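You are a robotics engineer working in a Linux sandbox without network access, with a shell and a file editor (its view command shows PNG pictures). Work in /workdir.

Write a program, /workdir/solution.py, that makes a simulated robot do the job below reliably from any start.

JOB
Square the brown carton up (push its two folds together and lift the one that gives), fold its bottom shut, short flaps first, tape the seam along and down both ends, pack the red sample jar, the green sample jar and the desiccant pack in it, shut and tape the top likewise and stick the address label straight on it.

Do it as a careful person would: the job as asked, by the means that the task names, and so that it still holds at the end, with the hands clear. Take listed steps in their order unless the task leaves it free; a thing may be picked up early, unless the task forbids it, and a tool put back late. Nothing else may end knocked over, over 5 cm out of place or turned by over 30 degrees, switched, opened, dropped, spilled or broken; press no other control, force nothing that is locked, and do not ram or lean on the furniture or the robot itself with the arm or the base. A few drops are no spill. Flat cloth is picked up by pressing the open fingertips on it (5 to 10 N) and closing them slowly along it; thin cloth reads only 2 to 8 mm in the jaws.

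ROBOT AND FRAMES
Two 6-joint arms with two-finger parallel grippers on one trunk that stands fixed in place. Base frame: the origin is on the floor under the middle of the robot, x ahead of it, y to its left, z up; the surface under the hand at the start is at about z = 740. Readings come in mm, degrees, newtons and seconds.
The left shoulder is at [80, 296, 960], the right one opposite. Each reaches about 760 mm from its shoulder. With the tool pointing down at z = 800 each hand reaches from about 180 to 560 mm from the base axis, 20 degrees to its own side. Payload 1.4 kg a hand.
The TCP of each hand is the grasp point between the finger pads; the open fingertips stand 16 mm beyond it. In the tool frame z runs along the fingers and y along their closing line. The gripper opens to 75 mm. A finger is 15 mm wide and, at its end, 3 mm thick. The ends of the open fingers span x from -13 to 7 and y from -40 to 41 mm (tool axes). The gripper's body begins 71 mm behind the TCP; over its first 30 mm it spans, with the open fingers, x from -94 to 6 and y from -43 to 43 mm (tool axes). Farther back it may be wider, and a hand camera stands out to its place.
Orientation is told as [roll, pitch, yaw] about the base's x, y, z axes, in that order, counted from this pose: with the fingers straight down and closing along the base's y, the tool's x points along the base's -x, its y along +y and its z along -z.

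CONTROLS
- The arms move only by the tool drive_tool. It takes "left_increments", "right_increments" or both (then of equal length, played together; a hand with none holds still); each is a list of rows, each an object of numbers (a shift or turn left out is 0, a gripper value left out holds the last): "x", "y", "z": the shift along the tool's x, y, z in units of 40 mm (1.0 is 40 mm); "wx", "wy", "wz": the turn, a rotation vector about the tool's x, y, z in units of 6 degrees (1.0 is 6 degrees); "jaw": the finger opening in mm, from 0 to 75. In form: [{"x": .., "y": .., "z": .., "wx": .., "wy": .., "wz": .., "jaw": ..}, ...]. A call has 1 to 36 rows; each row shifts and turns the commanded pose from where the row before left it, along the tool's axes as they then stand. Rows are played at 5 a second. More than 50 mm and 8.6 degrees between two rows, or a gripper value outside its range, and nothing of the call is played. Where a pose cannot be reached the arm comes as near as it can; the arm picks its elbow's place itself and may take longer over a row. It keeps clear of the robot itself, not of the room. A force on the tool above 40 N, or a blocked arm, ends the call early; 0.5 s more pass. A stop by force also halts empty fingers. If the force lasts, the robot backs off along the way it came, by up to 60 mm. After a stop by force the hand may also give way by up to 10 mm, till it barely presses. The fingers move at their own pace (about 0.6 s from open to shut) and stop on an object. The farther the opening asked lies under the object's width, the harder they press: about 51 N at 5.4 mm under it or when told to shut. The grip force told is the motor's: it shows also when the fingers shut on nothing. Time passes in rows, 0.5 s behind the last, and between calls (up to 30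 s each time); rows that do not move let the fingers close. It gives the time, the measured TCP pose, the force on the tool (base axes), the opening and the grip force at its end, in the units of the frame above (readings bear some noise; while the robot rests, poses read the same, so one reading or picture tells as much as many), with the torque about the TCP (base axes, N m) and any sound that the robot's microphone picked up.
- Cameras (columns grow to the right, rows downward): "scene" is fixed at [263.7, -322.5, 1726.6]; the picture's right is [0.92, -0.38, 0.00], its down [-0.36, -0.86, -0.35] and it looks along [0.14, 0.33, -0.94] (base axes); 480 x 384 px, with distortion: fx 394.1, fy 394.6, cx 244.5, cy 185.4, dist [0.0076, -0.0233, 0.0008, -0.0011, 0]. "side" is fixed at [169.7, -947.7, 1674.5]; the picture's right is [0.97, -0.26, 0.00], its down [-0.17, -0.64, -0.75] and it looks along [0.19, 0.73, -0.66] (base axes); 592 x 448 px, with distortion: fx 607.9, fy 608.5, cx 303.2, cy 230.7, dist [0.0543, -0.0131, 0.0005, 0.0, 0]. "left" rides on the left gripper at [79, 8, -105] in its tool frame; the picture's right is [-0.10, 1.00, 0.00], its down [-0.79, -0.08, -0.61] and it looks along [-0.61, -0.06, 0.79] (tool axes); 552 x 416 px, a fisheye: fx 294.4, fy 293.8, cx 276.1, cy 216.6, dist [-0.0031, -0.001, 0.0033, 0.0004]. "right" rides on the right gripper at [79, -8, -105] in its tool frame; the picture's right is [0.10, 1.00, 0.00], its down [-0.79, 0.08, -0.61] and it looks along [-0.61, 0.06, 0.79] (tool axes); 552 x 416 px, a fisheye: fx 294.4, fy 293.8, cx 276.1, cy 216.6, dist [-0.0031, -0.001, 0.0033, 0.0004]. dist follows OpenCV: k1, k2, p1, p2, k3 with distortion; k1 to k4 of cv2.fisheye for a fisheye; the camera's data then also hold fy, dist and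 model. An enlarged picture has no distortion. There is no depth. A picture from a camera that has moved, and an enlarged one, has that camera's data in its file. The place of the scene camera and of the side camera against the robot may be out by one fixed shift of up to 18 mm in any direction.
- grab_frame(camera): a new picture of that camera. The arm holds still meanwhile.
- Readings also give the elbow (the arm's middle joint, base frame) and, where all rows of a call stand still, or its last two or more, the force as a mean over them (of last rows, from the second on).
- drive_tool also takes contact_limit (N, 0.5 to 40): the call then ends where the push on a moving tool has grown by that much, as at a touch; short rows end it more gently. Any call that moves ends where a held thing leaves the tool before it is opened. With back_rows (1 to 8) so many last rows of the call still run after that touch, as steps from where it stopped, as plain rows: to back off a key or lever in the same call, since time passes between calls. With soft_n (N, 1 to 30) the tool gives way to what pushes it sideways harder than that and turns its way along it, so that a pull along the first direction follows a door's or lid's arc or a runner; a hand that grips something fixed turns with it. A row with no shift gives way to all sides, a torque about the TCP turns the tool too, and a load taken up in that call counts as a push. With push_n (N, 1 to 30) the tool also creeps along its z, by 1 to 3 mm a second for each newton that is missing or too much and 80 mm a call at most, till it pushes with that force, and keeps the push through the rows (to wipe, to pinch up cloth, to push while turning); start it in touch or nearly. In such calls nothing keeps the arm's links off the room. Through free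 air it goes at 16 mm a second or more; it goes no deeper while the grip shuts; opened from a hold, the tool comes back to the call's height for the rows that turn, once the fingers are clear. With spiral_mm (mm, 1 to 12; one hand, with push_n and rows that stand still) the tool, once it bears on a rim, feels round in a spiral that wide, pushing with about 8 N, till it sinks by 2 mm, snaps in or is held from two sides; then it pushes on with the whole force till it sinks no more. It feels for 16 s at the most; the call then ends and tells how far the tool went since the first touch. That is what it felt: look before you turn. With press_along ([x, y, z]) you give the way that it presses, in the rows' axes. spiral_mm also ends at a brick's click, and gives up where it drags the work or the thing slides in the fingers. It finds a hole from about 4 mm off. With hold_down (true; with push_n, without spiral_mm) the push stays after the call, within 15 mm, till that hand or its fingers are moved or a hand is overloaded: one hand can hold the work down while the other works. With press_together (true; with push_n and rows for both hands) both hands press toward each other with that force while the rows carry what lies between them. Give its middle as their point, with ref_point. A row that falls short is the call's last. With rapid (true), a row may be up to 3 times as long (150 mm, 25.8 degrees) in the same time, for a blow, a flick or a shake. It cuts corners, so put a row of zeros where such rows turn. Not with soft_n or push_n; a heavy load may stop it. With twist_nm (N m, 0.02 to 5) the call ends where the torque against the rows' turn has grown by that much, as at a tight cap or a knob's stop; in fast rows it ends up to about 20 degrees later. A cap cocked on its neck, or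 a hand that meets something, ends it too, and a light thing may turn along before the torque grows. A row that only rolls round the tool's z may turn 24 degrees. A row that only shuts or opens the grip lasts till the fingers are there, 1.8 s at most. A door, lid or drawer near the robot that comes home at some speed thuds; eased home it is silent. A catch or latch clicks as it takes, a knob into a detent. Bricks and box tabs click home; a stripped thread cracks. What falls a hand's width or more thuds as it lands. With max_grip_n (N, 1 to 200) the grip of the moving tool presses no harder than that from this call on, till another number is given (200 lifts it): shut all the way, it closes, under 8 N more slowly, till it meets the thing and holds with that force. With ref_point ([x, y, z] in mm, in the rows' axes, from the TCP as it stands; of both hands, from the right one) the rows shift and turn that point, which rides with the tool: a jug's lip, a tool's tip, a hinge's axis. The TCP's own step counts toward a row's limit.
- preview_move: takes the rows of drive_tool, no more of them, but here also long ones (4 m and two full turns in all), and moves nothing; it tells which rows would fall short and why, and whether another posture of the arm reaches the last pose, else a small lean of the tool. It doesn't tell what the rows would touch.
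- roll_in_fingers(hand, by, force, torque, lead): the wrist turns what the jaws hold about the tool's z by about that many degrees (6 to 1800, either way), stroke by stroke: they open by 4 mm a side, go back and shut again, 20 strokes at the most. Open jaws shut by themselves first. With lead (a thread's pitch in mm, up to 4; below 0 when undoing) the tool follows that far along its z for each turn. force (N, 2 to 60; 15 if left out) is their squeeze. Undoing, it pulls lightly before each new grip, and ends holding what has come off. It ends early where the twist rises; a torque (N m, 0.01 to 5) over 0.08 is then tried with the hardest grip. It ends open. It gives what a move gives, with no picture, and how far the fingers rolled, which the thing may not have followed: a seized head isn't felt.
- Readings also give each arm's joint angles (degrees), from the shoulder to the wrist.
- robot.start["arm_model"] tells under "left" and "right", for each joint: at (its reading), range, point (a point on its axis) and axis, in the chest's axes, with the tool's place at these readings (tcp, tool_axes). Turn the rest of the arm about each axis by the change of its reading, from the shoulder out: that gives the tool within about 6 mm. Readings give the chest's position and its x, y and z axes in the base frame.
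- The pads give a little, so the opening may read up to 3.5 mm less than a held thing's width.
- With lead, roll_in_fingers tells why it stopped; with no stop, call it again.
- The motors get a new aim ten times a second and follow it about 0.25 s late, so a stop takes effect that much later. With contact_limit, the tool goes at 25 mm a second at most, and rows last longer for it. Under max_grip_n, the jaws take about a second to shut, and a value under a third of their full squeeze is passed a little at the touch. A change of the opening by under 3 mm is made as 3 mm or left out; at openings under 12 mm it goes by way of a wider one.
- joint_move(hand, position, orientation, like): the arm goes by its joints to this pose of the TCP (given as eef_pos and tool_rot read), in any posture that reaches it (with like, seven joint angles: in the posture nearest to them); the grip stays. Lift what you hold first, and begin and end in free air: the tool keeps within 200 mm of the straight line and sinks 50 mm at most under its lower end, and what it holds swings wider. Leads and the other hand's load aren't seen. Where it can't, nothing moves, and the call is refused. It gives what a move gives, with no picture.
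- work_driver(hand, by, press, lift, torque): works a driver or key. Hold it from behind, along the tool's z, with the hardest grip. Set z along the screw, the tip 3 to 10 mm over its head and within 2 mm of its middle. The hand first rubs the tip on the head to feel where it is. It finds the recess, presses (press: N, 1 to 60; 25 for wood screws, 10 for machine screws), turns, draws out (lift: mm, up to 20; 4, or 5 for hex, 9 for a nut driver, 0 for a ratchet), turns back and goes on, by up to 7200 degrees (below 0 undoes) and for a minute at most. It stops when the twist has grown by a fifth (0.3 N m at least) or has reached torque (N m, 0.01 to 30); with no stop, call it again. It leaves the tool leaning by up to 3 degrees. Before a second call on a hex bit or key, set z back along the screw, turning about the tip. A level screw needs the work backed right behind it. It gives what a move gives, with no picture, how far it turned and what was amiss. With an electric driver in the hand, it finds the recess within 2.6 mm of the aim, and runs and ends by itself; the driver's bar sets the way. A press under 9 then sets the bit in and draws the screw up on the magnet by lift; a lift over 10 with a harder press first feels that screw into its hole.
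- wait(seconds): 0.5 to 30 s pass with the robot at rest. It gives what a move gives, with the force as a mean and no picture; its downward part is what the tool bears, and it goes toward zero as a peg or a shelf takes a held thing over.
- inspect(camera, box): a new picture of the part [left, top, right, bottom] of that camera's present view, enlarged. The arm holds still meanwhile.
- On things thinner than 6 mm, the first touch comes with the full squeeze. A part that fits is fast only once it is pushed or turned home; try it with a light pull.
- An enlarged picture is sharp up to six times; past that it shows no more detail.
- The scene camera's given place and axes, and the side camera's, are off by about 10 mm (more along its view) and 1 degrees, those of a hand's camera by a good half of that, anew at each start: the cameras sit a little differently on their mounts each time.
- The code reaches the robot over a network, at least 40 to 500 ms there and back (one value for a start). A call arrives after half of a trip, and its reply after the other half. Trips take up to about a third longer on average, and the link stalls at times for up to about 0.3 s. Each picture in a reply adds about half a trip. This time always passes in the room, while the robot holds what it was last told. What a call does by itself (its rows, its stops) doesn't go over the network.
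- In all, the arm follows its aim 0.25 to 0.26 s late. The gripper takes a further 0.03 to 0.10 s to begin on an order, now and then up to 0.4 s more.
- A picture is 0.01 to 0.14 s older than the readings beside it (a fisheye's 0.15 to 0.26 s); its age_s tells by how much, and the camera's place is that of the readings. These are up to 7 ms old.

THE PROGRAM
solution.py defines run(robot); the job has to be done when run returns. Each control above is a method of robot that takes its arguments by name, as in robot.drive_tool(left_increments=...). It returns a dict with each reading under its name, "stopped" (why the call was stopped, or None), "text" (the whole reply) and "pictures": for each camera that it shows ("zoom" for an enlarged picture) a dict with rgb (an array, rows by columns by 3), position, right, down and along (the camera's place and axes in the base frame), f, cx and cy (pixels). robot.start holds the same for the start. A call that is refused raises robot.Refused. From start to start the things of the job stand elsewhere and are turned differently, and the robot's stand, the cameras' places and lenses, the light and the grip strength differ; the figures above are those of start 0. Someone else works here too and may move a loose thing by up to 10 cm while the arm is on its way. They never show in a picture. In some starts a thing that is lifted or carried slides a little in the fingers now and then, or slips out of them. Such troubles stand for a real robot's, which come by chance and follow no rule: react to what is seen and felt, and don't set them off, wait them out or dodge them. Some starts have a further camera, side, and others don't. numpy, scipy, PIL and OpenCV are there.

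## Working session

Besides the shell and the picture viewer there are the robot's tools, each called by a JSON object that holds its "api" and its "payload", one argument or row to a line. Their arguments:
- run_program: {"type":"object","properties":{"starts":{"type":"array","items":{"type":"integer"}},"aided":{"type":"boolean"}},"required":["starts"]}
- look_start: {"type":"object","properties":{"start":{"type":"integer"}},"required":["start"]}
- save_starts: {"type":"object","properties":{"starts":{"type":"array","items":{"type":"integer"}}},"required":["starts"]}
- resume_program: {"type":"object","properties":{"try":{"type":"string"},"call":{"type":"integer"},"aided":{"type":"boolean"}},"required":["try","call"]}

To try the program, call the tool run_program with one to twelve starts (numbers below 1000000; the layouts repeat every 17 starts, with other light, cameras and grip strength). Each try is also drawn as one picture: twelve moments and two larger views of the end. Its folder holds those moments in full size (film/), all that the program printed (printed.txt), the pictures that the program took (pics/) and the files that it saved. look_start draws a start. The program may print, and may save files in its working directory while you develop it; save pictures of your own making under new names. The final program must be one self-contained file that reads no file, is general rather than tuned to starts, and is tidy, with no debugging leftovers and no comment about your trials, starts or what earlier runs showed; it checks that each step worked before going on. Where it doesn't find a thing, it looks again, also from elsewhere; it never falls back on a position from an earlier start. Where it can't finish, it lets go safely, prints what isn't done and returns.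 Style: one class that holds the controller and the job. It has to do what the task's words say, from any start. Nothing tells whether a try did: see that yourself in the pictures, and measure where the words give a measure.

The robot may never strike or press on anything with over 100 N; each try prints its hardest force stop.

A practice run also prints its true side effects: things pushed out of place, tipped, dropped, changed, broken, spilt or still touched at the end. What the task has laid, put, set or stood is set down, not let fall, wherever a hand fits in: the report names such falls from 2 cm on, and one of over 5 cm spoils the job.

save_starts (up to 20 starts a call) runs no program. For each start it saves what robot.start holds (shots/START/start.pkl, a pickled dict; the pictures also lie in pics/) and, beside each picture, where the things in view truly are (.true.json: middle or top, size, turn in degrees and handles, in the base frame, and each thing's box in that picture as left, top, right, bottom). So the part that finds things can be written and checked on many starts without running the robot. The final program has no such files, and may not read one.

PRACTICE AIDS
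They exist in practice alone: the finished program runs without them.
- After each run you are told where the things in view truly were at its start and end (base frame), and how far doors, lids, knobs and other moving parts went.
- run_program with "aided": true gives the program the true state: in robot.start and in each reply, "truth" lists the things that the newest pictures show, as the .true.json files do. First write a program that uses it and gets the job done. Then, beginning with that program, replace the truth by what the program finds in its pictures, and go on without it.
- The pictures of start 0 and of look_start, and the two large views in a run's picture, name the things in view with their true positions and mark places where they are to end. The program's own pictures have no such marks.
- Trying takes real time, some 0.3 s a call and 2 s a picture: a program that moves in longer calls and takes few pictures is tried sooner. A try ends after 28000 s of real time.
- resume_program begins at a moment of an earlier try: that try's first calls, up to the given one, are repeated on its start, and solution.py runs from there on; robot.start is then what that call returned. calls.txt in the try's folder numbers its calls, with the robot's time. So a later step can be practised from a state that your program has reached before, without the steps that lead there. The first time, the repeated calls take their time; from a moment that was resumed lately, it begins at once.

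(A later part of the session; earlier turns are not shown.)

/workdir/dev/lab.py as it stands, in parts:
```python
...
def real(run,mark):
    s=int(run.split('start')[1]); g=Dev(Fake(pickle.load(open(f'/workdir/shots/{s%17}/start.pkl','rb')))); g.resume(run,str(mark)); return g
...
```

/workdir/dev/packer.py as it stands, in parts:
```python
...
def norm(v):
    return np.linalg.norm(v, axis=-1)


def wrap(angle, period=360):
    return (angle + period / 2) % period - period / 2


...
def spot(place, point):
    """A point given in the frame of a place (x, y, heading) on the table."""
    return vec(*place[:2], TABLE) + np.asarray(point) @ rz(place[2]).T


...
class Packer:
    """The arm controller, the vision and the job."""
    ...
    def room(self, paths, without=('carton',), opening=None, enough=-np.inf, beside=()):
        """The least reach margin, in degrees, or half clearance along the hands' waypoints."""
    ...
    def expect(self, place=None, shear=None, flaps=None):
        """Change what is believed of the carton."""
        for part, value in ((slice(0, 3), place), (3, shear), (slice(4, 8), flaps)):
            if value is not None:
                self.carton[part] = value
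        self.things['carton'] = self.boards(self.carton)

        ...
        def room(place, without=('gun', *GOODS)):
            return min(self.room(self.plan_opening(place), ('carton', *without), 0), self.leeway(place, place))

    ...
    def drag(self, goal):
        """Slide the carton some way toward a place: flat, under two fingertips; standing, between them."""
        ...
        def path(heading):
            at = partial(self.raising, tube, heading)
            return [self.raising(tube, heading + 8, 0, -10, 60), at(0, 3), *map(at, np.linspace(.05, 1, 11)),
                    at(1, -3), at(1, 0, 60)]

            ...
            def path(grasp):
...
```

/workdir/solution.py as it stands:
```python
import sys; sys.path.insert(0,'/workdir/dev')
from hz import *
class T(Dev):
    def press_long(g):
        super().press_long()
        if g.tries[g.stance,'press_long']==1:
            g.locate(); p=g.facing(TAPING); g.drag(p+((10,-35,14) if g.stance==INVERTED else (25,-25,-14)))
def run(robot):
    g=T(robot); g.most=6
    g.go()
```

```bash
cd /workdir; cat dev/lab.py; cat dev/hz.py; ls; ls runs 2>/dev/null | tail -30
```

```text
import sys; sys.path.insert(0,'/workdir/dev')
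from dry import *
import hz; hz.log=print
def mk(s=0):
    Dry.S=s; Dry.t0=0; g=Dry(Fake(pickle.load(open(f'/workdir/shots/{s}/start.pkl','rb')))); g.calibrate(); g.survey(); return g
def mg(g,h,W): return ' '.join(f'{g.solve(h,w)[1]:3.0f}' for w in W)
def lim(g,h,w):
    q,m=g.solve(h,w); return f'{m:.0f}:{q.round().astype(int)}'
def real(run,mark):
    s=int(run.split('start')[1]); g=Dev(Fake(pickle.load(open(f'/workdir/shots/{s%17}/start.pkl','rb')))); g.resume(run,str(mark)); return g
def shots(run): return sorted(int(f.split('_')[-1][:-4]) for f in glob.glob(f'/workdir/runs/{run}/shot_*.pkl'))
def marks(run): return sorted(int(f.split('_')[-1][:-4]) for f in glob.glob(f'/workdir/runs/{run}/at_[0-9]*.pkl'))
NAMES=dict(red='red sample jar',green='green sample jar',pack='desiccant pack',gun='blue tape gun',label='address label')
def truth(run,n): return pickle.load(open(f'/workdir/runs/{run}/shot_{n}.pkl','rb'))[2]
def tplace(g,run,n,name):
    t=truth(run,n).get(NAMES[name]); return (g.mine((*t['centre'][:2],t['yaw'])).round(),t['n']) if t else None
def draw(g,c,*states):
    im=c['rgb'][...,::-1].copy()
    for st,col in zip(states,((0,255,0),(0,0,255))):
        for P in corners(g.boards(st)): cv2.polylines(im,[cv2.convexHull(project(c,P).astype(np.int32))],True,col)
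    return im
"practice harness around packer.Packer: logs, saved states, truth"
import pickle, builtins, copy, sys, traceback, time, os, warnings
import numpy as np
from packer import *
warnings.simplefilter('ignore'); np.set_printoptions(precision=1,suppress=True,linewidth=220)
def log(*a):
    with open('log.txt','a') as f: builtins.print(*a,file=f)
class Halt(BaseException): pass
def shot(run,n):
    n,p,t=pickle.load(open(f'/workdir/runs/{run}/shot_{n}.pkl','rb')); p['rgb']=cv2.imdecode(p.pop('png'),1); return Packer.develop(p,p['name'],p['joints'])
class Link:
    def __init__(s,robot): s.r=robot; s.start=robot.start; s.Refused=robot.Refused; s.n=0; s.truth={}; s.seen=[]; s.absorb(robot.start); s.t=0
    def absorb(s,r):
        if r.get('truth'): s.seen=[t['name'] for t in r['truth']]; s.truth.update({t['name'].replace('brown carton ','').replace('brown ',''):t|{'n':s.n} for t in r['truth']})
    def __getattr__(s,k):
        def f(**a):
            r=getattr(s.r,k)(**a); s.n+=1; s.absorb(r); s.t=r.get('time_s',s.t); x=r.get('text','')
            if 'out of reach' in x: log(f'#{s.n} SHORT',' | '.join(l for l in x.split('\n') if 'out of reach' in l)[:400])
            if r.get('stopped'): log(f'#{s.n} STOP',r['stopped'][:150])
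            for w in('sound','heard','microphone'):
                if w in x.lower(): log(f'#{s.n} SOUND',[l for l in x.split('\n') if w in l.lower()][0][:120]); break
            return r
        return f
class Dev(Packer):
    def __init__(g,robot): super().__init__(Link(robot)); g.shots=[]; g.slack=27
    def mark(g,name,quiet=False):
        d={k:v for k,v in g.__dict__.items() if k not in('robot','shots','clouds','loud','cameras','until','most')}; d['held']=d['held'] and (*d['held'][:2],None); d['reading']={k:v for k,v in g.reading.items() if k!='pictures'}
        pickle.dump((d,g.robot.n,g.robot.truth),open(f'at_{name}.pkl','wb')); quiet or log(f'== {name} call {g.robot.n} t={g.robot.t}')
    def resume(g,run,name):
        d,g.robot.n,g.robot.truth=pickle.load(open(f'/workdir/runs/{run}/at_{name}.pkl','rb')); g.__dict__.update(d); old=g.__dict__.pop('shut',None)
        if old is not None:
            g.taped={INVERTED}|({UPRIGHT} if name=='tape2' else set()); g.tries[UPRIGHT,'press_long']=1; g.gun_home=vec(347,-570,10)
            if name=='tape2': g.expect(flaps=[90]*4)
        if type(g.robot.r).__name__=='Fake': g.robot.r.adopt(g)
    def parked(g,n):
        g.command=dict(PARKED); g.resync_targets(); g.robot.n=n; g.reading=g.robot.start
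    def shoot(g,*a,**k):
        p=super().shoot(*a,**k); pickle.dump((g.robot.n,{k:v for k,v in p.items() if k not in('light','warm','hues','evidence','rgb')}|{'png':cv2.imencode('.png',p['rgb'])[1]},copy.deepcopy(g.robot.truth)),open(f'shot_{g.robot.n}.pkl','wb')); return p
    def T(g,n): return g.robot.truth.get(n)
    def mine(g,x):
        "a true place in the program's frame"
        true,pl=g.gauge; return moved(pl,*((vec(*x[:2],TABLE)-spot(true,(0,0,0)))@rz(true[2]))[:2],x[2]-true[2])
    def calibrate(g):
        super().calibrate(); t=g.T('carton')
        if t: g.gauge=moved((*t['centre'][:2],t['yaw']),80,0,90),g.carton[:3].copy(); log('gauge',g.gauge[1]-g.gauge[0])
    def angs(g,tag='',fresh=True):
        if not g.robot.truth: return
        if fresh: g.robot.grab_frame(camera='scene')
        o=[''.join(w[0] for w in n.split())+'='+str(round(t['now'])) for n,t in sorted(g.robot.truth.items()) if 'now' in t and t['n']>=g.robot.n-2*(not fresh) and n not in('back wall','left wall') and (abs(t['now'])>3.5)]
        a,b,c=g.T('left wall'),g.T('right wall'),g.T('carton'); m=''
        if a and b and hasattr(g,'gauge'): m=(vec(*a['centre'])+b['centre'])/2; m=f"{g.mine((*m[:2],c['yaw']))} z={m[2]:.0f} tilt={c['tilt']}"+'?'*(min(a['n'],b['n'],c['n'])<g.robot.n-2)
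        log(f'#{g.robot.n}',tag,*o,m)
    def locate(g,*a,**k):
        try: super().locate(*a,**k)
        finally: g.angs(f'seen {g.carton.round().astype(int)} |',False); g.mark(str(g.robot.n),True)
    def measure(g,cams):
        pickle.dump((g.stance,g.carton.copy(),g.rival),open(f'prior_{g.robot.n}.pkl','wb')); super().measure(cams)
    def peek(g,cam='side',at=None,r=220):
        if type(g.robot.r).__name__=='Fake': return
        if cam in HANDS or at is None: g.robot.grab_frame(camera=cam); return
        cam=cam if cam in g.given else 'scene'; g.mount.setdefault(cam,np.zeros(6)); Packer.shoot(g,cam,vec(*at),r)
    def st(g,h,tag=''):
        p,R=g.pose(h); t=g.target[h]; log(f"#{g.robot.n} {tag} {h[0]} tip={g.point(h)} e={p-t[0]} er={rotvec(R@t[1].T)} F={vec(*g.reading[h+'_ft_force'])} w={g.width(h)}")
    def steps(g,*names):
        try:
            for n in names:
                if callable(n): n(g); g.mark(n.__name__)
                else: getattr(g,n.split(':')[0].rstrip('2'))(*n.split(':')[1:]); g.mark(n.replace(':','_'))
        except Exception as e: log('FAILED',repr(e),[f'{f.name}:{f.lineno}' for f in traceback.extract_tb(e.__traceback__)[1:]],'\n  ',traceback.extract_tb(e.__traceback__)[-1 if type(e)!=RuntimeError else max(-2,-len(traceback.extract_tb(e.__traceback__)))].line); g.mark('failed')
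    until=None; most=99; troubles=0
    def next_step(g):
        s=super().next_step(); n=s.__name__ if s else 'done'; log(f'#{g.robot.n} t={g.robot.t:.0f} -> {n}')
        if g.until and g.until(g,n): raise Halt
        return s
    def go(g):
        import packer
        def pr(*a):
            e=sys.exc_info()[1]
            if e is None: return log(*a)
            log(f'#{g.robot.n} TROUBLE',str(e)[:140],' '.join(f'{f.name}:{f.lineno}' for f in traceback.extract_tb(e.__traceback__)[1:] if 'hz.py' not in f.filename)); g.troubles+=1; g.mark(f'trouble{g.robot.n}',True); g.snap()
            if g.troubles>g.most: raise Halt
        packer.print=pr
        try: g.work()
        except Halt: log('halted')
        except Exception as e: log('CRASH',repr(e),[f'{f.name}:{f.lineno}' for f in traceback.extract_tb(e.__traceback__)[1:]])
        g.mark('end')
    def snap(g):
        if type(g.robot.r).__name__=='Fake': return
        g.peek('side',spot(g.carton,(0,0,100)) if g.carton is not None else None,330); g.angs('snap',False)
        for h in HANDS: g.st(h)
    def see_label(g,*a):
        p=super().see_label(*a); log('   label seen',p); return p
    def inspect_tape(g):
        import packer; a=packer.sample
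        def f(im,px):
            v=a(im,px)
            if v.shape[1:]==(4,): log('   tape',(v@(-1,1,1,-1)*50).round().astype(int))
            return v
        packer.sample=f
        try: super().inspect_tape()
        finally: packer.sample=a
    loud=False
    def lock_tube(g):
        a=g.loud; g.loud=a or 2
        try: super().lock_tube()
        finally: g.loud=a
    def move(g,paths,**k):
        try: super().move(paths,**k)
        finally:
            if g.loud:
                f=sys._getframe(1); g.angs(f'{f.f_code.co_name}:{f.f_lineno}',g.loud>1) if g.loud>1 else 0
                for h in paths: g.st(h,f'{f.f_code.co_name}:{f.f_lineno}')
                if g.loud>2: g.peek('side',spot(g.carton,(0,0,HINGE.get(g.stance,60))),getattr(g,'pr',230))
    def probe(g,at=None):
        if type(g.robot.r).__name__=='Fake': return
        f=sys._getframe(1); g.peek('side',spot(g.carton,(0,0,HINGE[g.stance]+40)) if at is None else at,getattr(g,'pr',230)); t=g.T('address label'); t and t['n']>=g.robot.n and len(g.taped)==2 and log('  label',g.mine((*t['centre'][:2],t['yaw'])),t['centre'][2],t.get('tilt'),t.get('size')); g.angs(f'probe {f.f_code.co_name}:{f.f_lineno}',False)
        for h in HANDS:
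            if norm(g.command[h]-PARKED[h])>1: g.st(h)
        if g.grasp is not None and len(g.load[RIGHT]):
            at=(ROLLER-g.grasp[0])@g.grasp[1]; o=spot(g.carton,(0,0,HINGE[g.stance]+CARD)); C=rz(g.carton[2]); mine=[(g.point(RIGHT,(p-g.grasp[0])@g.grasp[1])-o)@C for p in(ROLLER,vec(93.5,18.2,0),vec(0,0,0))]
            log('   roller,centre,handle',*mine,'z axis',g.pose(RIGHT)[1]@g.grasp[1].T@EZ@C)
            t,a,b,c=g.T('blue tape gun'),g.T('left wall'),g.T('right wall'),g.T('carton')
            if t and t['n']>=g.robot.n-1:
                m=(vec(*a['centre'])+b['centre'])/2; m[2]=o[2]; C=rz(-35+wrap(c['yaw']+35,180))
                log('   TRUE centre,handle',*[(vec(*x)-m)@C for x in(t['centre'],*t.get('handles',[]))],'tilt',t['tilt'],'yaw',t['yaw'],c['yaw'])
    def sight_gun(g,lifted):
        a=g.grasp
        try: super().sight_gun(lifted)
        finally: log('   sight',lifted,g.grasp[0],rotvec(g.grasp[1]@REVERSED[1].T),'was',a[0],rotvec(a[1]@REVERSED[1].T))
dev
pics
runs
shots
solution.py
src
start0
101_start73
102_start65
102_start70
103_start8
104_start53
104_start65
104_start70
104_start74
104_start75
104_start76
104_start78
104_start79
104_start80
104_start81
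104_start83
104_start84
105_start77
105_start87
106_start100
106_start75
106_start80
106_start85
106_start86
106_start88
106_start89
106_start90
106_start94
106_start95
106_start98
106_start99
```

```bash
cd /workdir; grep -h "has been moved\|has moved\|been moved" runs/1*/log.txt runs/09[5-9]*/log.txt | cut -c1-170 | awk '{$1="";print}' | sed 's/:[0-9]*//g' | sort | uniq -c | sort -rn | head -20; cat src/f_fill.py src/g_label.py
```

```text
      6  TROUBLE the pack has been moved pack put_aside carry confirm
      5  TROUBLE the carton has been moved tape approach glance
      3  TROUBLE the carton has been moved pack bring approach glance
      2  TROUBLE the red has been moved pack put_aside carry confirm
      2  TROUBLE the red has been moved pack carry confirm
      2  TROUBLE the red has been moved open_flat make_room put_aside carry confirm
      2  TROUBLE the pack has been moved tape bring make_room put_aside carry confirm
      2  TROUBLE the pack has been moved pack carry confirm
      2  TROUBLE the pack has been moved open_flat make_room put_aside carry confirm
      2  TROUBLE the green has been moved pack put_aside carry confirm
      1  TROUBLE the gun has been moved tape take_gun confirm
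      1  TROUBLE the green has been moved open_flat make_room put_aside carry confirm
      1  TROUBLE the carton has been moved tape bring approach glance
      1  TROUBLE the carton has been moved fold_near bring approach glance

    # ---- the goods

    def look_for(self, name):
        """Find a thing again, from above where it was and then from further off."""
        last = self.place[name]
        hand = RIGHT if name == 'gun' or last[1] < -40 else LEFT
        middle = spot(last, (100 * (name == 'gun'), 0, 0))
        self.park(OTHER[hand])
        for shift, height in (((0, 0, 0), 290), ((0, 0, 0), 380), ((-60, -60, 0), 330), ((-60, 80, 0), 330)):
            place = self.find(name, self.look_from_above(hand, middle + shift, height), last)
            if place is not None:
                return self.note(name, place)
        self.park(hand)
        place = self.find(name, self.view(self.shoot('scene')))
        require(place is not None, f'the {name} is lost')
        self.note(name, place)

    def confirm(self, name, hand):
        """Make sure, from the waiting hand, that a thing has not been moved."""
        camera, last = self.view(self.shoot(hand)), self.place[name]
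        seen, (x, y) = self.find(name, camera, last), last[:2] - camera['position'][:2]
        sight, doubt = rz(np.degrees(np.arctan2(y, x))), (34 if name == 'gun' else 20, 10, 12)
        if seen is not None and norm(wrap(seen - last, vec(2000, 2000, 180)) @ sight / doubt) > 1:
            self.note(name, seen)
            raise RuntimeError(f'the {name} has been moved')

    def inside(self, place):
        """Whether a place lies in the open carton."""
        offset = vec(*(place - self.carton[:3])[:2], 0) @ rz(self.carton[2])
        return self.stance == UPRIGHT and (abs(offset[:2]) < (115, 80)).all()

    def holding(self, name, place, pitch, share=0):
        """A hand on one of the goods, or some share of the way up into the free; the place's heading is the hand's."""
        up = 2 * CARD + 188 * share if self.inside(place) else 70 * share
        point = up * EZ + ((-17, 0, 19) if name == 'pack' else (0, 0, 30))
        return local(place, point, aim(0, max(pitch, up / 3.5 - 27)), at=(-4, 0, 2))

    def plan_grasp(self, name, hand, pitch, place):
        return {hand: [self.holding(name, place, pitch, share) for share in (0, .25, .65, 1)]}

    def grasp_at(self, name, place, hand, pitch, least=2, beside=()):
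        """The place with the heading from which a hand best gets at one of the goods there, or None."""
        headings = (place[2], wrap(place[2] + 180)) if name == 'pack' else sorted(range(-90, 121, 15), key=abs)
        places = [vec(*place[:2], heading) for heading in headings]
        return self.best(places, partial(self.plan_grasp, name, hand, pitch), least=least, without=(name,),
                         opening=68, beside=beside)

    def carry(self, name, hand, pitch, pick, drop):
        path = self.plan_grasp(name, hand, pitch, pick)[hand]
        self.park(OTHER[hand])
        self.transit(hand, path[-1], jaw=70)
        self.confirm(name, hand)
        self.move({hand: path[-2::-1]}, step=10, hold=1)
        self.grip(hand, 0, max_grip_n=30)
        self.held = hand, name, partial(self.set_down, name, hand, pitch, pick)
        self.load[hand] = (corners(self.things.pop(name))[0] - path[0][0]) @ path[0][1]
        require(18 < self.width(hand) < 56, f'the {name} is not in the fingers')
        self.move({hand: path[1:]})
        self.set_down(name, hand, pitch, drop)

    def set_down(self, name, hand, pitch, place):
        path = self.plan_grasp(name, hand, pitch, place)[hand]
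        self.transit(hand, path[-1], step=25)
        self.move({hand: path[-2::-1]}, step=10, hold=1)
        require(self.width(hand) > 15, f'the {name} has slipped')
        self.note(name, place)
        self.release(hand, min(self.width(hand) + 14, 75))
        self.move({hand: path[1:]})

    def touch(self, moments, postures, opening, without):
        """Take the fingertips of the handier hand through some moments: (point, height over it, push)."""
        def plan(option):
            return {option[0]: [way(point + up * EZ, aim(*option[1]), -push * EZ) for point, up, push in moments]}

        (hand, path), = plan(self.choose(product(HANDS, postures), plan, without=without, opening=opening)).items()
        self.park(OTHER[hand])
        self.transit(hand, shifted(path[0], 25 * EZ), jaw=opening)
        self.move({hand: [*path, shifted(path[-1], 25 * EZ)]}, step=6)

    def shove(self, name, start, end, postures):
        self.touch([(start, 40, 0), (start, 0, 0), (end, 0, 0), (end, 40, 0)], postures, 0, (name,))

    def level_pack(self):
        """See from two sides how the pack has fallen, and tip it over if it stands on an edge or an end."""
        near = self.place['pack']
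        cameras = [self.look_from_above(RIGHT if near[1] < -40 else LEFT, near + (0, y, 0), 330) for y in (65, -65)]
        fits = []
        for length, width, height, weight in ((45, 24, 24, 1), (45, 12, 48, .8), (24, 12, 90, .66)):
            parts = [('white', 2, 0, 0, length, width), ('white', -1, 0, 0, length + 12, width + 12)]
            place, score = self.match(cameras, near, (170, 170), TABLE + height - 2, parts, range(0, 180, 6),
                                      without=[self.things['feeder'], self.things['placard']])
            fits.append((score * weight, place, height))
        score, place, height = max(fits, key=lambda fit: fit[0])
        again = self.tries[self.stance, 'level_pack'] % 4 > 0
        self.fallen = again and score > .25 and height > 24 and not self.inside(place)
        if self.fallen:
            others = joined(boxes for name, boxes in self.things.items() if name != 'pack')
            landings = np.array([spot(place, (0, side * (12 + height / 2), 12)) for side in (1, -1)])
            side = 1 - 2 * np.minimum(distance(landings, others), landings[:, 0] - self.near_edge).argmax()
            start, end = (spot(place, (0, side * y, .8 * height)) for y in (-50, 18))
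            self.things['pack'] = box(spot(place, height / 2 * EZ), place[2], (45, 12, height / 2))
            self.shove('pack', start, end, product((0, -30, 30, 60, -60), (20, 40, 55)))
            self.note('pack', moved(place, 0, side * (12 + height / 2)))

    def push_out(self, name, others):
        """Push a thing with the fingers' straight edge to where it is easier to grasp."""
        now, (centres, frames, halves) = self.place[name], self.things['feeder']
        feeder = centres + vec((0, 0, 0), (0, 0, 42)), frames, halves + vec((0, 0, 0), (12, 12, -18))
        outline = corners(self.things[name])[0] if name == 'pack' else drum(*now[:2], 25, TABLE, TABLE + 40)
        rise = np.ptp(outline[:, 2]) - 10

        def worth(push):
            shift = rz(push[0]) @ (push[1], 0, 0)
            halfway, there = (distance(outline + shift * share, others).min() for share in (.5, 1))
            x, y, _ = now + shift
            brink = max(self.near_edge + 50 - x, 0)
            return min(there, 45) + 5 * min(halfway, 0) - np.hypot(x - 380, y - 60) / 4 - 9 * brink

        def plan(option):
            (heading, length), hand, sway, lean = option
            axes, rear = ry(lean) @ rx(sway) @ aim(180, 0), ((outline - now) @ rz(heading))[:, 0].min()
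            back, aside = rise * np.tan(np.radians((max(lean, 0), sway)))
            start = vec(rear - 14 - back, np.clip(aside / 2, -9, 9), 10 + 13 * abs(cs(sway)[1]))
            end = start + (length + 10, 0, 0)
            points = start - 70 * axes[:, 2], start, (start + end) / 2, end, end - 14 * EX - 70 * axes[:, 2]
            return {hand: [local((*now[:2], heading), point, axes) for point in points]}

        pushes = sorted(product(range(0, 360, 15), (45, 85)), key=worth, reverse=True)[:26]
        options = list(product(pushes, HANDS, (0, 35, -35, 18, -18, 60, -60), (0, 25, -25, 45)))
        for opening, least in ((22, -2), (0, -9)):
            option = self.best(options, plan, 2, least, without=(name, 'feeder'), beside=[feeder], opening=opening)
            if option:
                break
        require(option, f'the {name} cannot be got at')
        (hand, path), = plan(option).items()
        self.park(OTHER[hand])
        self.transit(hand, path[0], jaw=opening)
        self.move({hand: path[1:]}, step=7)
        self.note(name, now + rz(option[0][0]) @ (option[0][1], 0, 0))
        self.look_for(name)

    def put_aside(self, name, zone):
        """Move one of the goods to a free spot beside a zone, if it can be to one from which it can be packed."""
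        now, reach = self.place[name], 20 * (name == 'pack')
        others = joined(boxes for other, boxes in self.things.items() if other != name)
        spots = np.array(list(product(np.arange(max(self.near_edge + 40 + reach, 280), 620, 20),
                                      np.arange(-440, self.place['label'][1] + 200, 20), [TABLE + 20])))
        spots = spots[(cdist(spots, zone).min(1) > 42 + reach) & (distance(spots, others) > 44 + reach)]
        crowded = np.maximum(62 + reach - distance(spots, others), 0)
        spots = spots[np.argsort(norm(spots[:, :2] - now[:2]) + 2 * norm(spots[:, :2] - (330, -30)) + 20 * crowded)]
        picks = [(hand, pitch, self.grasp_at(name, now, hand, pitch)) for hand in HANDS for pitch in (10, 25, 40, 48)]
        picks = sorted((pick for pick in picks if pick[2] is not None),
                       key=lambda pick: -min(6, self.room(self.plan_grasp(name, *pick), (name,), 68)))
        if not picks:
            return self.push_out(name, others)
        station = self.stations[SLOTS[name][0]]
        carton = box(spot(station, 92 * EZ), station[2], (119, 84, 92))
        for handy, at, heading in product((True, False), spots, (60, 30, 90, 0) if name == 'pack' else [0]):
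            place = vec(*at[:2], heading)
            if not handy or self.grasp_at(name, place, RIGHT, SLOTS[name][2], 6, [carton]) is not None:
                for hand, pitch, pick in picks:
                    drop = self.grasp_at(name, place, hand, pitch)
                    if drop is not None:
                        return self.carry(name, hand, pitch, pick, drop)
        raise RuntimeError(f'there is no free spot for the {name}')

    def pack(self):
        """Set the next of the goods into the carton, or first bring it nearer if it lies too far off."""
        name = GOODS[len(self.packed)]
        heading, ahead, pitch = SLOTS[name]
        self.bring(heading)
        zone = self.make_room()
        self.look_for(name)
        pick = self.grasp_at(name, self.place[name], RIGHT, pitch)
        if pick is not None:
            self.carry(name, RIGHT, pitch, pick, moved(self.facing(heading), ahead, 0))
        elif not self.inside(self.place[name]):
            return self.put_aside(name, zone)
        self.packed.append(name)
        del self.things[name]

    # ---- the label

    def see_label(self, origin, axes):
        """The label's place in a plane over the carton, or None."""
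        camera = self.view(self.shoot('scene', origin, 200))
        camera |= {'position': (camera['position'] - origin) @ axes, 'axes': axes.T @ camera['axes']}
        parts = [('bare', 2, 0, 0, 57, 38), ('bare', -1, 0, 0, 69, 50)]
        place, score = self.match([camera], (0, 0), (95, 70), 0, parts, range(-24, 25, 4), 1)
        return place if score > .5 else None

    def take_label(self):
        """Pinch the end that stands out from the feeder and draw the label off; the carton may have to make way."""
        self.look_for('label')
        feeder = self.place['label']

        def plan(option):
            self.things['carton'] = self.boards(np.r_[self.stations[TAPING] - option[0] * EY, self.carton[3:]])
            points = (-95, 0, 82), (-40, 0, 72), (-70, 0, 84), (-110, 0, 160)
            return {LEFT: [local(feeder, point, aim(0, *option[1:])) for point in points]}

        option = self.choose(product((0, 40, 70, 100), (65, 55), (90, -90)), plan, without=('feeder',), opening=48)
        path = plan(option)[LEFT]
        self.expect()
        self.bring(TAPING, option[0])
        self.transit(LEFT, path[0], jaw=48)
        self.move({LEFT: path[1]}, step=8, hold=1)
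        sheet = np.array(list(product((-17, 40, 97), (-38, 38), [0]))) @ (rz(feeder[2]) @ ry(40)).T
        self.load[LEFT], self.held = TIP + sheet @ path[-1][1], (LEFT, 'label', partial(self.return_label, path))
        self.grip(LEFT, 0)
        self.move({LEFT: path[2:]}, step=10)

    def return_label(self, path):
        self.transit(LEFT, shifted(path[-1], 30 * EZ), step=20)
        self.move({LEFT: [shifted(path[1], 85 * EZ), path[1]]}, step=8)
        self.release(LEFT, 20)
        self.move({LEFT: path[0]})

    def stick_label(self):
        """Lay the label on a long flap, along the seam, and pin it there while the left hand lets go."""
        if not self.held:
            self.take_label()
        place, top = self.facing(TAPING), HINGE[UPRIGHT] + CARD
        roll = -90 * np.sign(self.load[LEFT][-1, 1])

        def lay(x, z):
            return local(place, (x, 0, top + z), aim(0, 70, roll))

        def pin(z, force=0):
            return local(place, (36, 0, top + z), aim(108, 35), -force * EZ)

        self.transit(LEFT, lay(-40, 110), step=20)
        self.move({LEFT: lay(-35, 75)}, step=8, hold=3)
        axes = rz(place[2]) @ ry(37)
        seen = self.see_label(self.point(LEFT) + axes @ (40, 0, 0), axes)
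        if seen is None:
            self.release(LEFT, 0)
        require(seen is not None, 'the label is not in the fingers')
        place = moved(place, 0, -38 - seen[1], -seen[2])
        self.move({LEFT: [lay(-35, 70), lay(-32, 50), lay(-35, 30), lay(-38, 18)]}, step=6)
        self.transit(RIGHT, pin(40), jaw=0)
        self.move({RIGHT: [pin(0), pin(0, 8)]}, step=8, hold=1)
        self.release(LEFT, 12)
        self.labelled = 'laid'
        self.move({LEFT: [lay(-80, 18), lay(-140, 60)]}, step=8)
        self.move({RIGHT: [pin(0), pin(40)]})

    def press_label(self):
        """Make sure that the label lies straight, and press it down all over."""
        place, top = moved(self.facing(TAPING), 0, -38), HINGE[UPRIGHT] + CARD
        seen = self.see_label(spot(place, top * EZ), rz(place[2]))
        require(seen is not None and abs(seen[2]) < 8, 'the label does not lie straight on the carton')
        place, dab = moved(place, *seen), ((9, 0), (0, 0), (0, 10), (0, 10), (0, 10), (9, 0))
        for opening, way_along in ((16, -1), (56, 1)):
            points = [spot(place, (x * way_along, 0, top)) for x in np.linspace(-48, 48, 6)]
            self.touch([(point, *moment) for point in points for moment in dab],
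                       [(place[2], pitch) for pitch in (15, 30)], opening, ('carton',))
        self.labelled = 'stuck'
```

```bash
cd /workdir; ls runs/106_start75 | grep -v shot_ | grep -v prior | tr '\n' ' '; cat dev/dry.py | head -70
```

```text
at_103.pkl at_135.pkl at_147.pkl at_159.pkl at_177.pkl at_191.pkl at_202.pkl at_213.pkl at_224.pkl at_278.pkl at_284.pkl at_298.pkl at_312.pkl at_328.pkl at_343.pkl at_359.pkl at_370.pkl at_380.pkl at_408.pkl at_420.pkl at_438.pkl at_45.pkl at_452.pkl at_463.pkl at_472.pkl at_515.pkl at_521.pkl at_534.pkl at_552.pkl at_565.pkl at_582.pkl at_87.pkl at_end.pkl at_trouble463.pkl calls.txt film film.png log.txt pics printed.txt solution.py "python3 dry.py STARTS : runs solution.py on the kinematic stand-in, believing what is expected"
import sys,os,glob,json,importlib; sys.path[:0]=['/workdir/dev','/workdir']; os.makedirs('/tmp/dry',exist_ok=True); os.chdir('/tmp/dry')
import hz,packer
from hz import *
from fake import Fake
def layout(s):
    l={}
    for f in glob.glob(f'/workdir/shots/{s}/**/*.true.json',recursive=True):
        d=json.load(open(f)); l.update({t['name']:t for t in(d if isinstance(d,list) else d['things'])})
    P=lambda n,d=0:vec(*l[n]['centre'][:2],wrap(l[n]['yaw']+d)); a,b=(vec(*l['brown carton '+n]['centre']) for n in('left wall','back wall')) if 'brown carton' not in l else (0,0)
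    flat=moved(P('brown carton'),80,0,90) if 'brown carton' in l else moved((*a[:2],np.degrees(np.arctan2(*(a-b)[1::-1]))-90),0,-115)
    G=pickle.load(open('/workdir/dev/guns.pkl','rb'))
    return flat,dict(label=P('address label',90),red=P('red sample jar'),green=P('green sample jar'),pack=P('desiccant pack'),gun=G.get(s,vec(flat[0]-65,flat[1]-369,10)))
AP=int(os.environ.get('AP',12))
class Dry(Dev):
    S=0
    def calibrate(g):
        if os.environ.get('J'): J=np.random.default_rng(g.S+int(os.environ['J'])*77); g.offset={h:J.choice((-1,1),6)*J.uniform((.3,.3,.3,1.5,1.5,1.5),(2,2,2.5,4.2,4.2,4.2)) for h in HANDS}; g.resync()
        g.park(); g.carton=np.r_[layout(g.S)[0],2,0,0,0,0]; g.note_placard(g.carton); g.near_edge=float(os.environ.get('EDGE',[214,280,376,222,316,268,265,265,255,315,205,315,265,365,315,285,315][g.S]))
    def survey(g):
        J=np.random.default_rng(g.S+int(os.environ.get('J',0))*100)
        for n,p in layout(g.S)[1].items(): g.note(n,p+(J.uniform(-1,1,3)*((40,40,20) if n=='gun' else (6,6,3)) if os.environ.get('J') else 0))
        del g.things['anything']; g.expect(); g.choose_stations()
    def shoot(g,n,*a): return {'name':n,'warm':0,'position':np.zeros(3)}
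    def view(g,p): return p
    def find(g,name,camera,near=None): return g.place[name]
    def locate(g,*a,**k): g.park(); g.rival=None; g.expect()
    def glance(g,*a): pass
    def see_label(g,*a): return np.zeros(3)
    def next_step(g):
        s=Packer.next_step(g)
        if os.environ.get('V'): hz.log('->',s and s.__name__)
        return s
    def inspect_tape(g):
        g.cameras=[{'warm':0}]*3; a,b=packer.sample,packer.project; packer.project=lambda c,p:p; packer.sample=lambda im,p:np.tile([0,1,1,0],(len(p),1))
        Packer.inspect_tape(g); packer.sample,packer.project=a,b
    def angs(g,*a,**k): pass
    def st(g,*a): pass
    def mark(g,name,quiet=False):
        if name in('failed','end') or os.environ.get('V'): hz.log(f'== {name} call {g.robot.n} t={g.robot.t} cpu={time.process_time()-g.t0:.0f}')
    def move(g,paths,**k):
        def off(h,w): return norm(forward(h,g.solve(h,w)[0])[0]-forward(h,g.solve(h,(*w[:2],np.zeros(6)))[0])[0])
        for h,p in paths.items():
            o=[off(h,w) for w in (p if isinstance(p,list) else [p])]; f=sys._getframe(1)
            if max(o)-off(h,g.target[h])>85 or o[-1]>102: hz.log('  OFFSET',f.f_code.co_name,f.f_lineno,h,round(off(h,g.target[h])),round(max(o)),round(o[-1]))
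        P={h:[g.target[h]]+(p if isinstance(p,list) else [p]) for h,p in paths.items()}; worst={}; names=[n for n in g.things if n!='carton']; f=sys._getframe(1)
        for i in range(len(P[h])-1):
            for u in(.33,.67,1):
                W={h:(p[i][0]+(p[i+1][0]-p[i][0])*u,p[i][1]@turned(rotvec(p[i][1].T@p[i+1][1])*u),p[i][2]+(p[i+1][2]-p[i][2])*u) for h,p in P.items()}
                W={h:W.get(h,g.target[h]) for h in HANDS}; B={h:g.body(h,W[h]) for h in HANDS}; Q={h:g.solve(h,W[h])[0] for h in HANDS}; o=g.offset; g.offset={h:np.zeros(6) for h in HANDS}; C=[g.body(h,q=Q[h]) for h in HANDS]; g.offset=o
                for key,v in [('hla'[u]+'hla'[w],cdist(B[LEFT][u],B[RIGHT][w]).min(initial=999)-(0,0,45)[u]-(0,0,45)[w]-5) for u in range(3) for w in range(3)]+[('HLA'[u]+'HLA'[w],cdist(C[0][u],C[1][w]).min()-(7,-5,66)[u]-(7,-5,66)[w]) for u in(0,2) for w in(0,2)]+[(h[0]+':'+n,v) for h in paths for n,v in zip(['self']+names,g.gaps(B[h],[g.things[n] for n in names])[1:])]+[(h[0]+':reach',g.solve(h,W[h])[1]) for h in paths]: worst[key]=min(worst.get(key,99),round(v))
        worst={k:v for k,v in worst.items() if v<5 and not(f.f_code.co_name in('carry','set_down','take_gun','lay_gun','take_label') and k[2:] in(f.f_locals.get('name','gun' if 'gun' in f.f_code.co_name else 'feeder'),))}
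        if worst: hz.log('  tight',f.f_code.co_name,f.f_lineno,worst)
        Packer.move(g,paths,**k)
    def point(g,h,at=TIP): t=g.target[h]; return t[0]+t[1]@at
    def miss(g,h): return 0
    def width(g,h): return g.fakew
    def pinch_card(g,h): g.grip(h,0)
    def carry(g,*a): g.fakew=48; hz.log(' carry',a[0],a[1][0]+str(a[2]),*a[3:5] if os.environ.get('V') else [a[4][:2].round()]); super().carry(*a)
    def take_gun(g,gr): g.fakew=22; super().take_gun(gr)
    def shift_gun(g,p): hz.log(' gun',g.place['gun'],p); super().shift_gun(p)
    def probe(g,*a): pass
    def sight_gun(g,l): pass
    def drag(g,p): hz.log(' drag',g.carton[:3],p); super().drag(p)
    def grip(g,h,w,**k): super().grip(h,w,**k)
if __name__=='__main__':
    hz.Dev=Dry; hz.log=lambda *a:print(*a); import solution
    for s in(range(17) if sys.argv[1]=='all' else map(int,sys.argv[1].split(','))):
        print('-- start',s,flush=True); Dry.S=s; Dry.t0=time.process_time(); solution.run(Fake(pickle.load(open(f'/workdir/shots/{s}/start.pkl','rb'))))
```

```bash
cd /workdir; grep -h "TROUBLE the carton has been moved" runs/1*/log.txt runs/09[5-9]*/log.txt -l | while read f; do echo $f; grep -A6 -B2 "TROUBLE the carton has been moved" $f | grep -v "tip=" | cut -c1-190 | head -8; done | head -70
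cat > /tmp/cov.py <<'X'
import sys; sys.path.insert(0,"/workdir/dev"); from lab import *
class Stop(Exception): pass
g=real('106_start75','463')
print(g.stance,g.carton,g.stations,g.near_edge)
def ap(*a): raise Stop
g.approach=ap
goal=g.stations[TAPING]
for x in (430,480,530,570):
  for dy in (-70,0,70):
    row=''
    for h in range(-125,56,15):
        g.expect(vec(x,goal[1]+dy,h))
        try: Packer.drag(g,goal)
        except Stop: row+='.'
        except RuntimeError: row+='X'
    print(x,dy,row,flush=True)
X
python3 /tmp/cov.py
```

```text
runs/101_start72/log.txt
#333 seen [ 462 -128  -35   88    4    3    3    0] | rw=88 [ 459.5 -127.2  145.8] z=792 tilt=90?
#333 t=875 -> pack
#335 TROUBLE the carton has been moved pack:1736 bring:1289 approach:558 glance:850
#336 snap bbf=90 fbf=90 rbf=90 rw=88 [ 459.5 -127.2  145.8] z=792 tilt=90
#345 seen [ 462 -127  145   88    3    0    4    3] | rw=88 [ 459.5 -127.2  145.8] z=792 tilt=90?
#345 t=903 -> pack
#356 seen [ 459 -209   91   89    3    0    1    3] | [ 456.2 -208.2   90.8] z=792 tilt=90?
runs/104_start74/log.txt
#195 seen [ 453 -135  -33   91   52   93   52    4] | bbf=50 fbf=49 lbf=88 rbf=88 rw=89 [ 450.3 -136.6  -33.5] z=871 tilt=90
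#195 t=461 -> tape
#210 TROUBLE the carton has been moved tape:1495 approach:554 glance:848
#211 snap bbf=50 fbf=49 lbf=88 rbf=88 rw=89 [ 450.3 -136.6  -33.5] z=871 tilt=90
#221 seen [ 453 -136  -33   91   52   93   53    5] | bbf=50 fbf=49 lbf=88 rbf=88 [ 450.3 -136.6  -33.5] z=871 tilt=90?
#221 t=517 -> tape
#225 TROUBLE the carton has been moved tape:1495 approach:554 glance:848
#226 snap bbf=50 fbf=49 lbf=88 rbf=88 rw=89 [ 450.3 -136.6  -33.5] z=871 tilt=90
runs/104_start75/log.txt
#207 seen [ 450 -149  -34   91   51   49   51   46] | bbf=50 fbf=49 lbf=88 rbf=88 [ 448.6 -149.3  -33.2] z=871 tilt=90?
#207 t=530 -> tape
#228 TROUBLE the carton has been moved tape:1495 approach:554 glance:848
#229 snap bbf=50 fbf=49 lbf=88 rbf=88 rw=89 [ 436.4 -175.9  -23.2] z=871 tilt=90
#239 seen [ 438 -176  -24   91   50   47   51   47] | bbf=50 fbf=49 lbf=88 rbf=88 rw=89 [ 436.4 -175.9  -23.2] z=871 tilt=90
#239 t=615 -> tape
#246 TROUBLE the carton has been moved tape:1475 bring:1288 approach:554 glance:848
#247 snap bbf=49 fbf=49 lbf=88 rbf=88 rw=89 [ 433.2 -199.   -16.2] z=871 tilt=90
runs/106_start86/log.txt
#353 seen [ 480 -112  -32   88    4    3    2    1] | rw=88 [ 477.2 -109.8  148.4] z=792 tilt=90?
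#353 t=775 -> pack
#355 TROUBLE the carton has been moved pack:1789 bring:1318 approach:559 glance:860
#356 snap bbf=90 fbf=90 rbf=90 rw=88 [ 477.2 -109.8  148.4] z=792 tilt=90
#365 seen [ 479 -112  149   88    2    1    4    3] | rw=88 [ 477.2 -109.8  148.4] z=792 tilt=90?
#365 t=795 -> pack
#378 TROUBLE the pack is not in the fingers pack:1789 bring:1298 make_room:1131 put_aside:1782 carry:1675 require:49
runs/096_start47/log.txt
#205 seen [ 413 -215   94  135   22   26  -14    3] | fbf=-18 ftf=-6 lbf=26 rw=45 [ 414.5 -214.9  -85.3] z=871 tilt=90
#205 t=447 -> fold_near
#207 TROUBLE the carton has been moved fold_near:1355 bring:1281 approach:558 glance:846
#208 snap btf=4 fbf=-18 ftf=-6 lbf=26 rw=45 [ 414.5 -214.9  -85.3] z=871 tilt=90
#217 seen [ 416 -218   94  135   -1   26  -17    2] | fbf=-18 ftf=-6 lbf=26 rw=45 [ 414.5 -214.9  -85.3] z=871 tilt=90
#217 t=460 -> fold_short
#228 seen [ 448 -163   89  137   -4   24  -14    6] | fbf=-17 lbf=23 rw=42 [ 449.2 -162.6  -90.3] z=871 tilt=90
runs/099_start55/log.txt
#304 seen [ 478 -113  -35   87    4    3    2    1] | rw=88 [ 476.5 -111.8  145.5] z=792 tilt=90?
#304 t=729 -> pack
#306 TROUBLE the carton has been moved pack:1724 bring:1287 approach:558 glance:850
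#307 snap bbf=90 fbf=90 rbf=90 rw=88 [ 476.5 -111.8  145.5] z=792 tilt=90
#316 seen [ 478 -112  145   87    2    1    4    3] | rw=88 [ 476.5 -111.8  145.5] z=792 tilt=90?
#316 t=752 -> pack
#327 seen [ 458 -206   91   88    1    1    4    3] | [ 457.1 -205.7   91.5] z=792 tilt=90?
upright [ 450.7 -169.8  -34.8   89.8   51.9   88.    54.2   88. ] {90: array([ 455., -230.,   90.]), -35: array([ 455., -160.,  -35.]), -40: array([ 540., -180.,  -40.])} 274.0
430 -70 ....X........
430 0 ....X........
430 70 .............
480 -70 ....XX.......
480 0 ....XX.......
480 70 ....X........
530 -70 X...XXXX.....
530 0 ....XXX......
530 70 ....XX.......
570 -70 X..XXXXXX...X
570 0 X...XXXX.....
570 70 ....XX.......
```

```bash
cd /workdir; cat runs/106_start85/solution.py; for s in 85 89 94 95; do tail -32 runs/106_start$s/log.txt | grep "seen \[\|->" | cut -c1-150; echo; done
```

```text
import sys; sys.path.insert(0,'/workdir/dev')
from hz import *
class T(Dev):
    def press_long(g):
        super().press_long()
        if g.tries[g.stance,'press_long']==1:
            g.locate(); p=g.facing(TAPING); g.drag(p+((10,-35,14) if g.stance==INVERTED else (25,-25,-14)))
def run(robot):
    g=T(robot); g.most=6
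    g.go()
#466 t=1082 -> tape
#477 seen [ 458 -130  -34   90   51   88   53   88] | btf=48 ftf=47 ltf=87 rtf=87 rw=90 [ 457.2 -128.4  146.8] z=792 tilt=90?
#520 seen [ 458 -130  -33   91   90   90   90   90] | btf=90 ftf=90 ltf=90 rtf=90 rw=90 [ 457.2 -128.4  146.8] z=792 tilt=90?
#520 t=1238 -> inspect_tape
#526 seen [ 458 -130  -33   91   90   90   90   90] | btf=90 ftf=90 rtf=90 rw=90 [ 457.2 -128.4  146.8] z=792 tilt=90?
#526 t=1250 -> stick_label
   label seen [15.  4.  0.]
#546 seen [ 459 -130  -33   90   90   90   90   90] | btf=90 ftf=90 ltf=90 rtf=90 rw=90 [ 457.7 -129.4  146.8] z=792 tilt=90?
#546 t=1302 -> press_label
   label seen [ 3. -2.  0.]
#559 seen [ 459 -130  -33   91   90   90   90   90] | btf=90 ftf=90 rtf=90 rw=90 [ 457.2 -128.9  146.8] z=792 tilt=90?
#559 t=1357 -> return_gun
#576 seen [ 458 -130  -33   91   90   90   90   90] | btf=90 ftf=90 rtf=90 rw=90 [ 457.2 -128.9  146.8] z=792 tilt=90?
#576 t=1388 -> done

#449 seen [ 457 -129  -32   88   50   88   52   88] | btf=48 ftf=47 rtf=87 [ 456.2 -130.5  147.5] z=792 tilt=90?
#492 seen [ 457 -128  -32   88   90   90   90   90] | ftf=90 rtf=90 [ 456.7 -130.5  147.5] z=792 tilt=90?
#492 t=1111 -> inspect_tape
#498 seen [ 457 -128  -32   88   90   90   90   90] | ftf=90 rtf=90 [ 456.7 -130.5  147.5] z=792 tilt=90?
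#498 t=1122 -> stick_label
#511 seen [ 456 -199  -34   88   90   90   90   90] | btf=90 ftf=90 rtf=90 rw=90 [ 455.1 -201.5  145.5] z=792 tilt=90?
   label seen [22.  -7.  -4.8]
#529 seen [ 456 -199  -34   88   90   90   90   90] | btf=90 ftf=90 rtf=90 rw=90 [ 455.1 -201.   145.5] z=792 tilt=90?
#529 t=1195 -> press_label
   label seen [-2.  13.   3.2]
#542 seen [ 456 -199  -34   88   90   90   90   90] | btf=90 ftf=90 rtf=90 rw=90 [ 454.1 -200.5  145.5] z=792 tilt=90?
#542 t=1248 -> return_gun
#559 seen [ 456 -199  -34   89   90   90   90   90] | btf=90 ftf=90 rtf=90 rw=90 [ 454.1 -200.5  145.5] z=792 tilt=90?
#559 t=1275 -> done

#467 seen [ 460 -134  -29   89   50   88   54   88] | btf=49 ftf=47 rtf=87 [ 459.3 -133.6  150.7] z=792 tilt=90?
#521 seen [ 462 -133  -29   89   90   90   90   90] | ftf=90 rtf=90 [ 461.8 -133.   150.7] z=792 tilt=90?
#521 t=1222 -> inspect_tape
#527 seen [ 463 -134  -29   89   90   90   90   90] | ftf=90 rtf=90 [ 461.8 -133.   150.7] z=792 tilt=90?
#527 t=1234 -> stick_label
#540 seen [ 454 -231  -36   92   90   90   90   90] | btf=90 ftf=90 rtf=90 rw=90 [ 452.5 -230.7  143.7] z=792 tilt=90?
   label seen [7. 5. 0.]
#558 seen [ 453 -231  -36   92   90   90   90   90] | btf=90 ftf=90 rtf=90 rw=90 [ 452.  -230.7  143.7] z=792 tilt=90?
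#558 t=1312 -> press_label
   label seen [ 3. -1.  0.]
#571 seen [ 453 -231  -36   92   90   90   90   90] | btf=90 ftf=90 rtf=90 rw=90 [ 452.  -230.7  143.7] z=792 tilt=90?
#571 t=1365 -> return_gun
#588 seen [ 453 -231  -36   92   90   90   90   90] | btf=90 ftf=90 rtf=90 rw=90 [ 452.  -230.7  143.7] z=792 tilt=90?
#588 t=1395 -> done

#493 t=1090 -> tape
#504 seen [ 460 -132  -32   90   50   88   53   88] | btf=48 ftf=47 rtf=87 [ 457.8 -133.8  147.3] z=792 tilt=90?
#548 seen [ 461 -131  -33   91   90   90   90   90] | ftf=90 rtf=90 [ 459.3 -132.9  147.3] z=792 tilt=90?
#548 t=1242 -> inspect_tape
#554 seen [ 461 -131  -33   91   90   90   90   90] | ftf=90 rtf=90 [ 459.3 -132.9  147.3] z=792 tilt=90?
#554 t=1253 -> stick_label
   label seen [31.  3.  0.]
#574 seen [ 461 -131  -33   91   90   90   90   90] | ftf=90 rtf=90 [ 459.3 -132.9  147.3] z=792 tilt=90?
#574 t=1304 -> press_label
   label seen [-3.  2.  0.]
#587 seen [ 461 -130  -33   92   90   90   90   90] | ftf=90 rtf=90 [ 459.3 -132.9  147.3] z=792 tilt=90?
#587 t=1356 -> return_gun
#604 seen [ 461 -131  -33   92   90   90   90   90] | ftf=90 rtf=90 [ 459.3 -132.9  147.3] z=792 tilt=90?
#604 t=1386 -> done
```

```bash
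cd /workdir; cat > /tmp/cov2.py <<'X'
import sys; sys.path.insert(0,"/workdir/dev"); from lab import *
g=real('106_start75','463')
goal=g.stations[TAPING]
def test(now,square_add=0,rolls=(0,)):
    g.expect(now); clear=40
    end = now + (goal - now) / max(1, abs(goal[2] - now[2]) / 45)
    middle=(now[2]+end[2])/2; square=wrap(middle+5,90)-5+square_add
    def tip(hand, posture, share, gap=0, force=0, pull=0):
        side = rz(square - middle) @ EY * SIDE[hand]
        point = side * (118.4, 83.4, 0) + (HINGE[g.stance] - 22) * EZ
        out = side
        first, second = (now + (end - now) * f for f in (share, share + .01))
        here, there = spot(first, point + gap * out), spot(second, point + gap * out)
        onward = (there - here) / (norm(there - here) + .05)
        return way(here, aim(*posture), pull * onward - force * rz(first[2]) @ out)
    o=[]
    for hand in HANDS:
        P=[(square - SIDE[hand] * turn, pitch, roll) for roll in rolls for pitches in ((55, 65, 78), (42, 30)) for turn in (90, 70, 110, 55, 125, 45, 35) for pitch in pitches]
        pl=lambda p:{hand:[tip(hand,p,f,gap,6) for f in (0,1) for gap in (0,clear)]}
        R=[g.room(pl(p),opening=0) for p in P]; k=np.argmax(R)
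        o.append(f'{hand[0]} {R[k]:5.1f} t{SIDE[hand]*(square-P[k][0]):.0f} p{P[k][1]} r{P[k][2]}')
    return f'sq{square:.0f} '+' '.join(o)
for x in (480,530,570):
  for h in (-65,-50,-35,-20):
    now=vec(x,goal[1]-30,h)
    print(x,h,test(now),'|',test(now,0,(-45,45)),'|',test(now,90),flush=True)
X
python3 /tmp/cov2.py
```

```text
480 -65 sq-50 l -10.4 t35 p65 r0 r  29.0 t110 p55 r0 | sq-50 l   1.3 t35 p55 r45 r  29.0 t90 p30 r-45 | sq40 l  29.0 t110 p55 r0 r  15.7 t35 p42 r0
480 -50 sq-42 l  -4.1 t35 p55 r0 r  29.0 t90 p42 r0 | sq-42 l  11.2 t35 p42 r45 r  29.0 t70 p30 r-45 | sq48 l  29.0 t110 p55 r0 r -10.6 t35 p30 r0
480 -35 sq-35 l  11.7 t35 p42 r0 r  29.0 t90 p55 r0 | sq-35 l  16.7 t55 p42 r45 r  29.0 t70 p30 r-45 | sq55 l  29.0 t125 p55 r0 r -34.9 t35 p30 r0
480 -20 sq-28 l  17.0 t35 p42 r0 r  29.0 t90 p42 r0 | sq-28 l  20.7 t35 p30 r45 r  29.0 t55 p30 r-45 | sq62 l  29.0 t125 p55 r0 r -62.3 t35 p30 r0
530 -65 sq-50 l -18.6 t35 p78 r0 r  29.0 t110 p55 r0 | sq-50 l -14.2 t35 p65 r45 r  29.0 t90 p30 r-45 | sq40 l  29.0 t110 p30 r0 r  -6.9 t35 p42 r0
530 -50 sq-42 l -14.7 t45 p78 r0 r  29.0 t90 p42 r0 | sq-42 l   0.3 t35 p55 r45 r  29.0 t70 p30 r-45 | sq48 l  29.0 t110 p55 r0 r -48.6 t35 p30 r0
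530 -35 sq-35 l  -5.1 t35 p55 r0 r  29.0 t90 p55 r0 | sq-35 l   9.5 t35 p42 r45 r  29.0 t70 p30 r-45 | sq55 l  29.0 t125 p55 r0 r -83.6 t35 p30 r0
530 -20 sq-28 l  11.7 t35 p42 r0 r  29.0 t90 p55 r0 | sq-28 l  16.1 t35 p42 r45 r  29.0 t55 p30 r-45 | sq62 l  29.0 t125 p55 r0 r -111.4 t35 p30 r0
570 -65 sq-50 l -55.2 t35 p78 r0 r  29.0 t110 p55 r0 | sq-50 l -29.3 t35 p78 r45 r  29.0 t90 p30 r-45 | sq40 l  20.7 t90 p30 r0 r -41.0 t35 p55 r0
570 -50 sq-42 l -14.9 t35 p78 r0 r  29.0 t90 p42 r0 | sq-42 l -10.8 t35 p65 r45 r  29.0 t70 p30 r-45 | sq48 l  29.0 t110 p42 r0 r -87.3 t35 p30 r0
570 -35 sq-35 l -10.3 t35 p55 r0 r  29.0 t90 p55 r0 | sq-35 l   1.3 t35 p55 r45 r  29.0 t70 p30 r-45 | sq55 l  29.0 t125 p55 r0 r -122.7 t35 p30 r0
570 -20 sq-28 l  -4.1 t45 p55 r0 r  29.0 t90 p55 r0 | sq-28 l   6.6 t35 p55 r-45 r  29.0 t70 p30 r-45 | sq62 l  29.0 t125 p55 r0 r -150.8 t35 p30 r0
```

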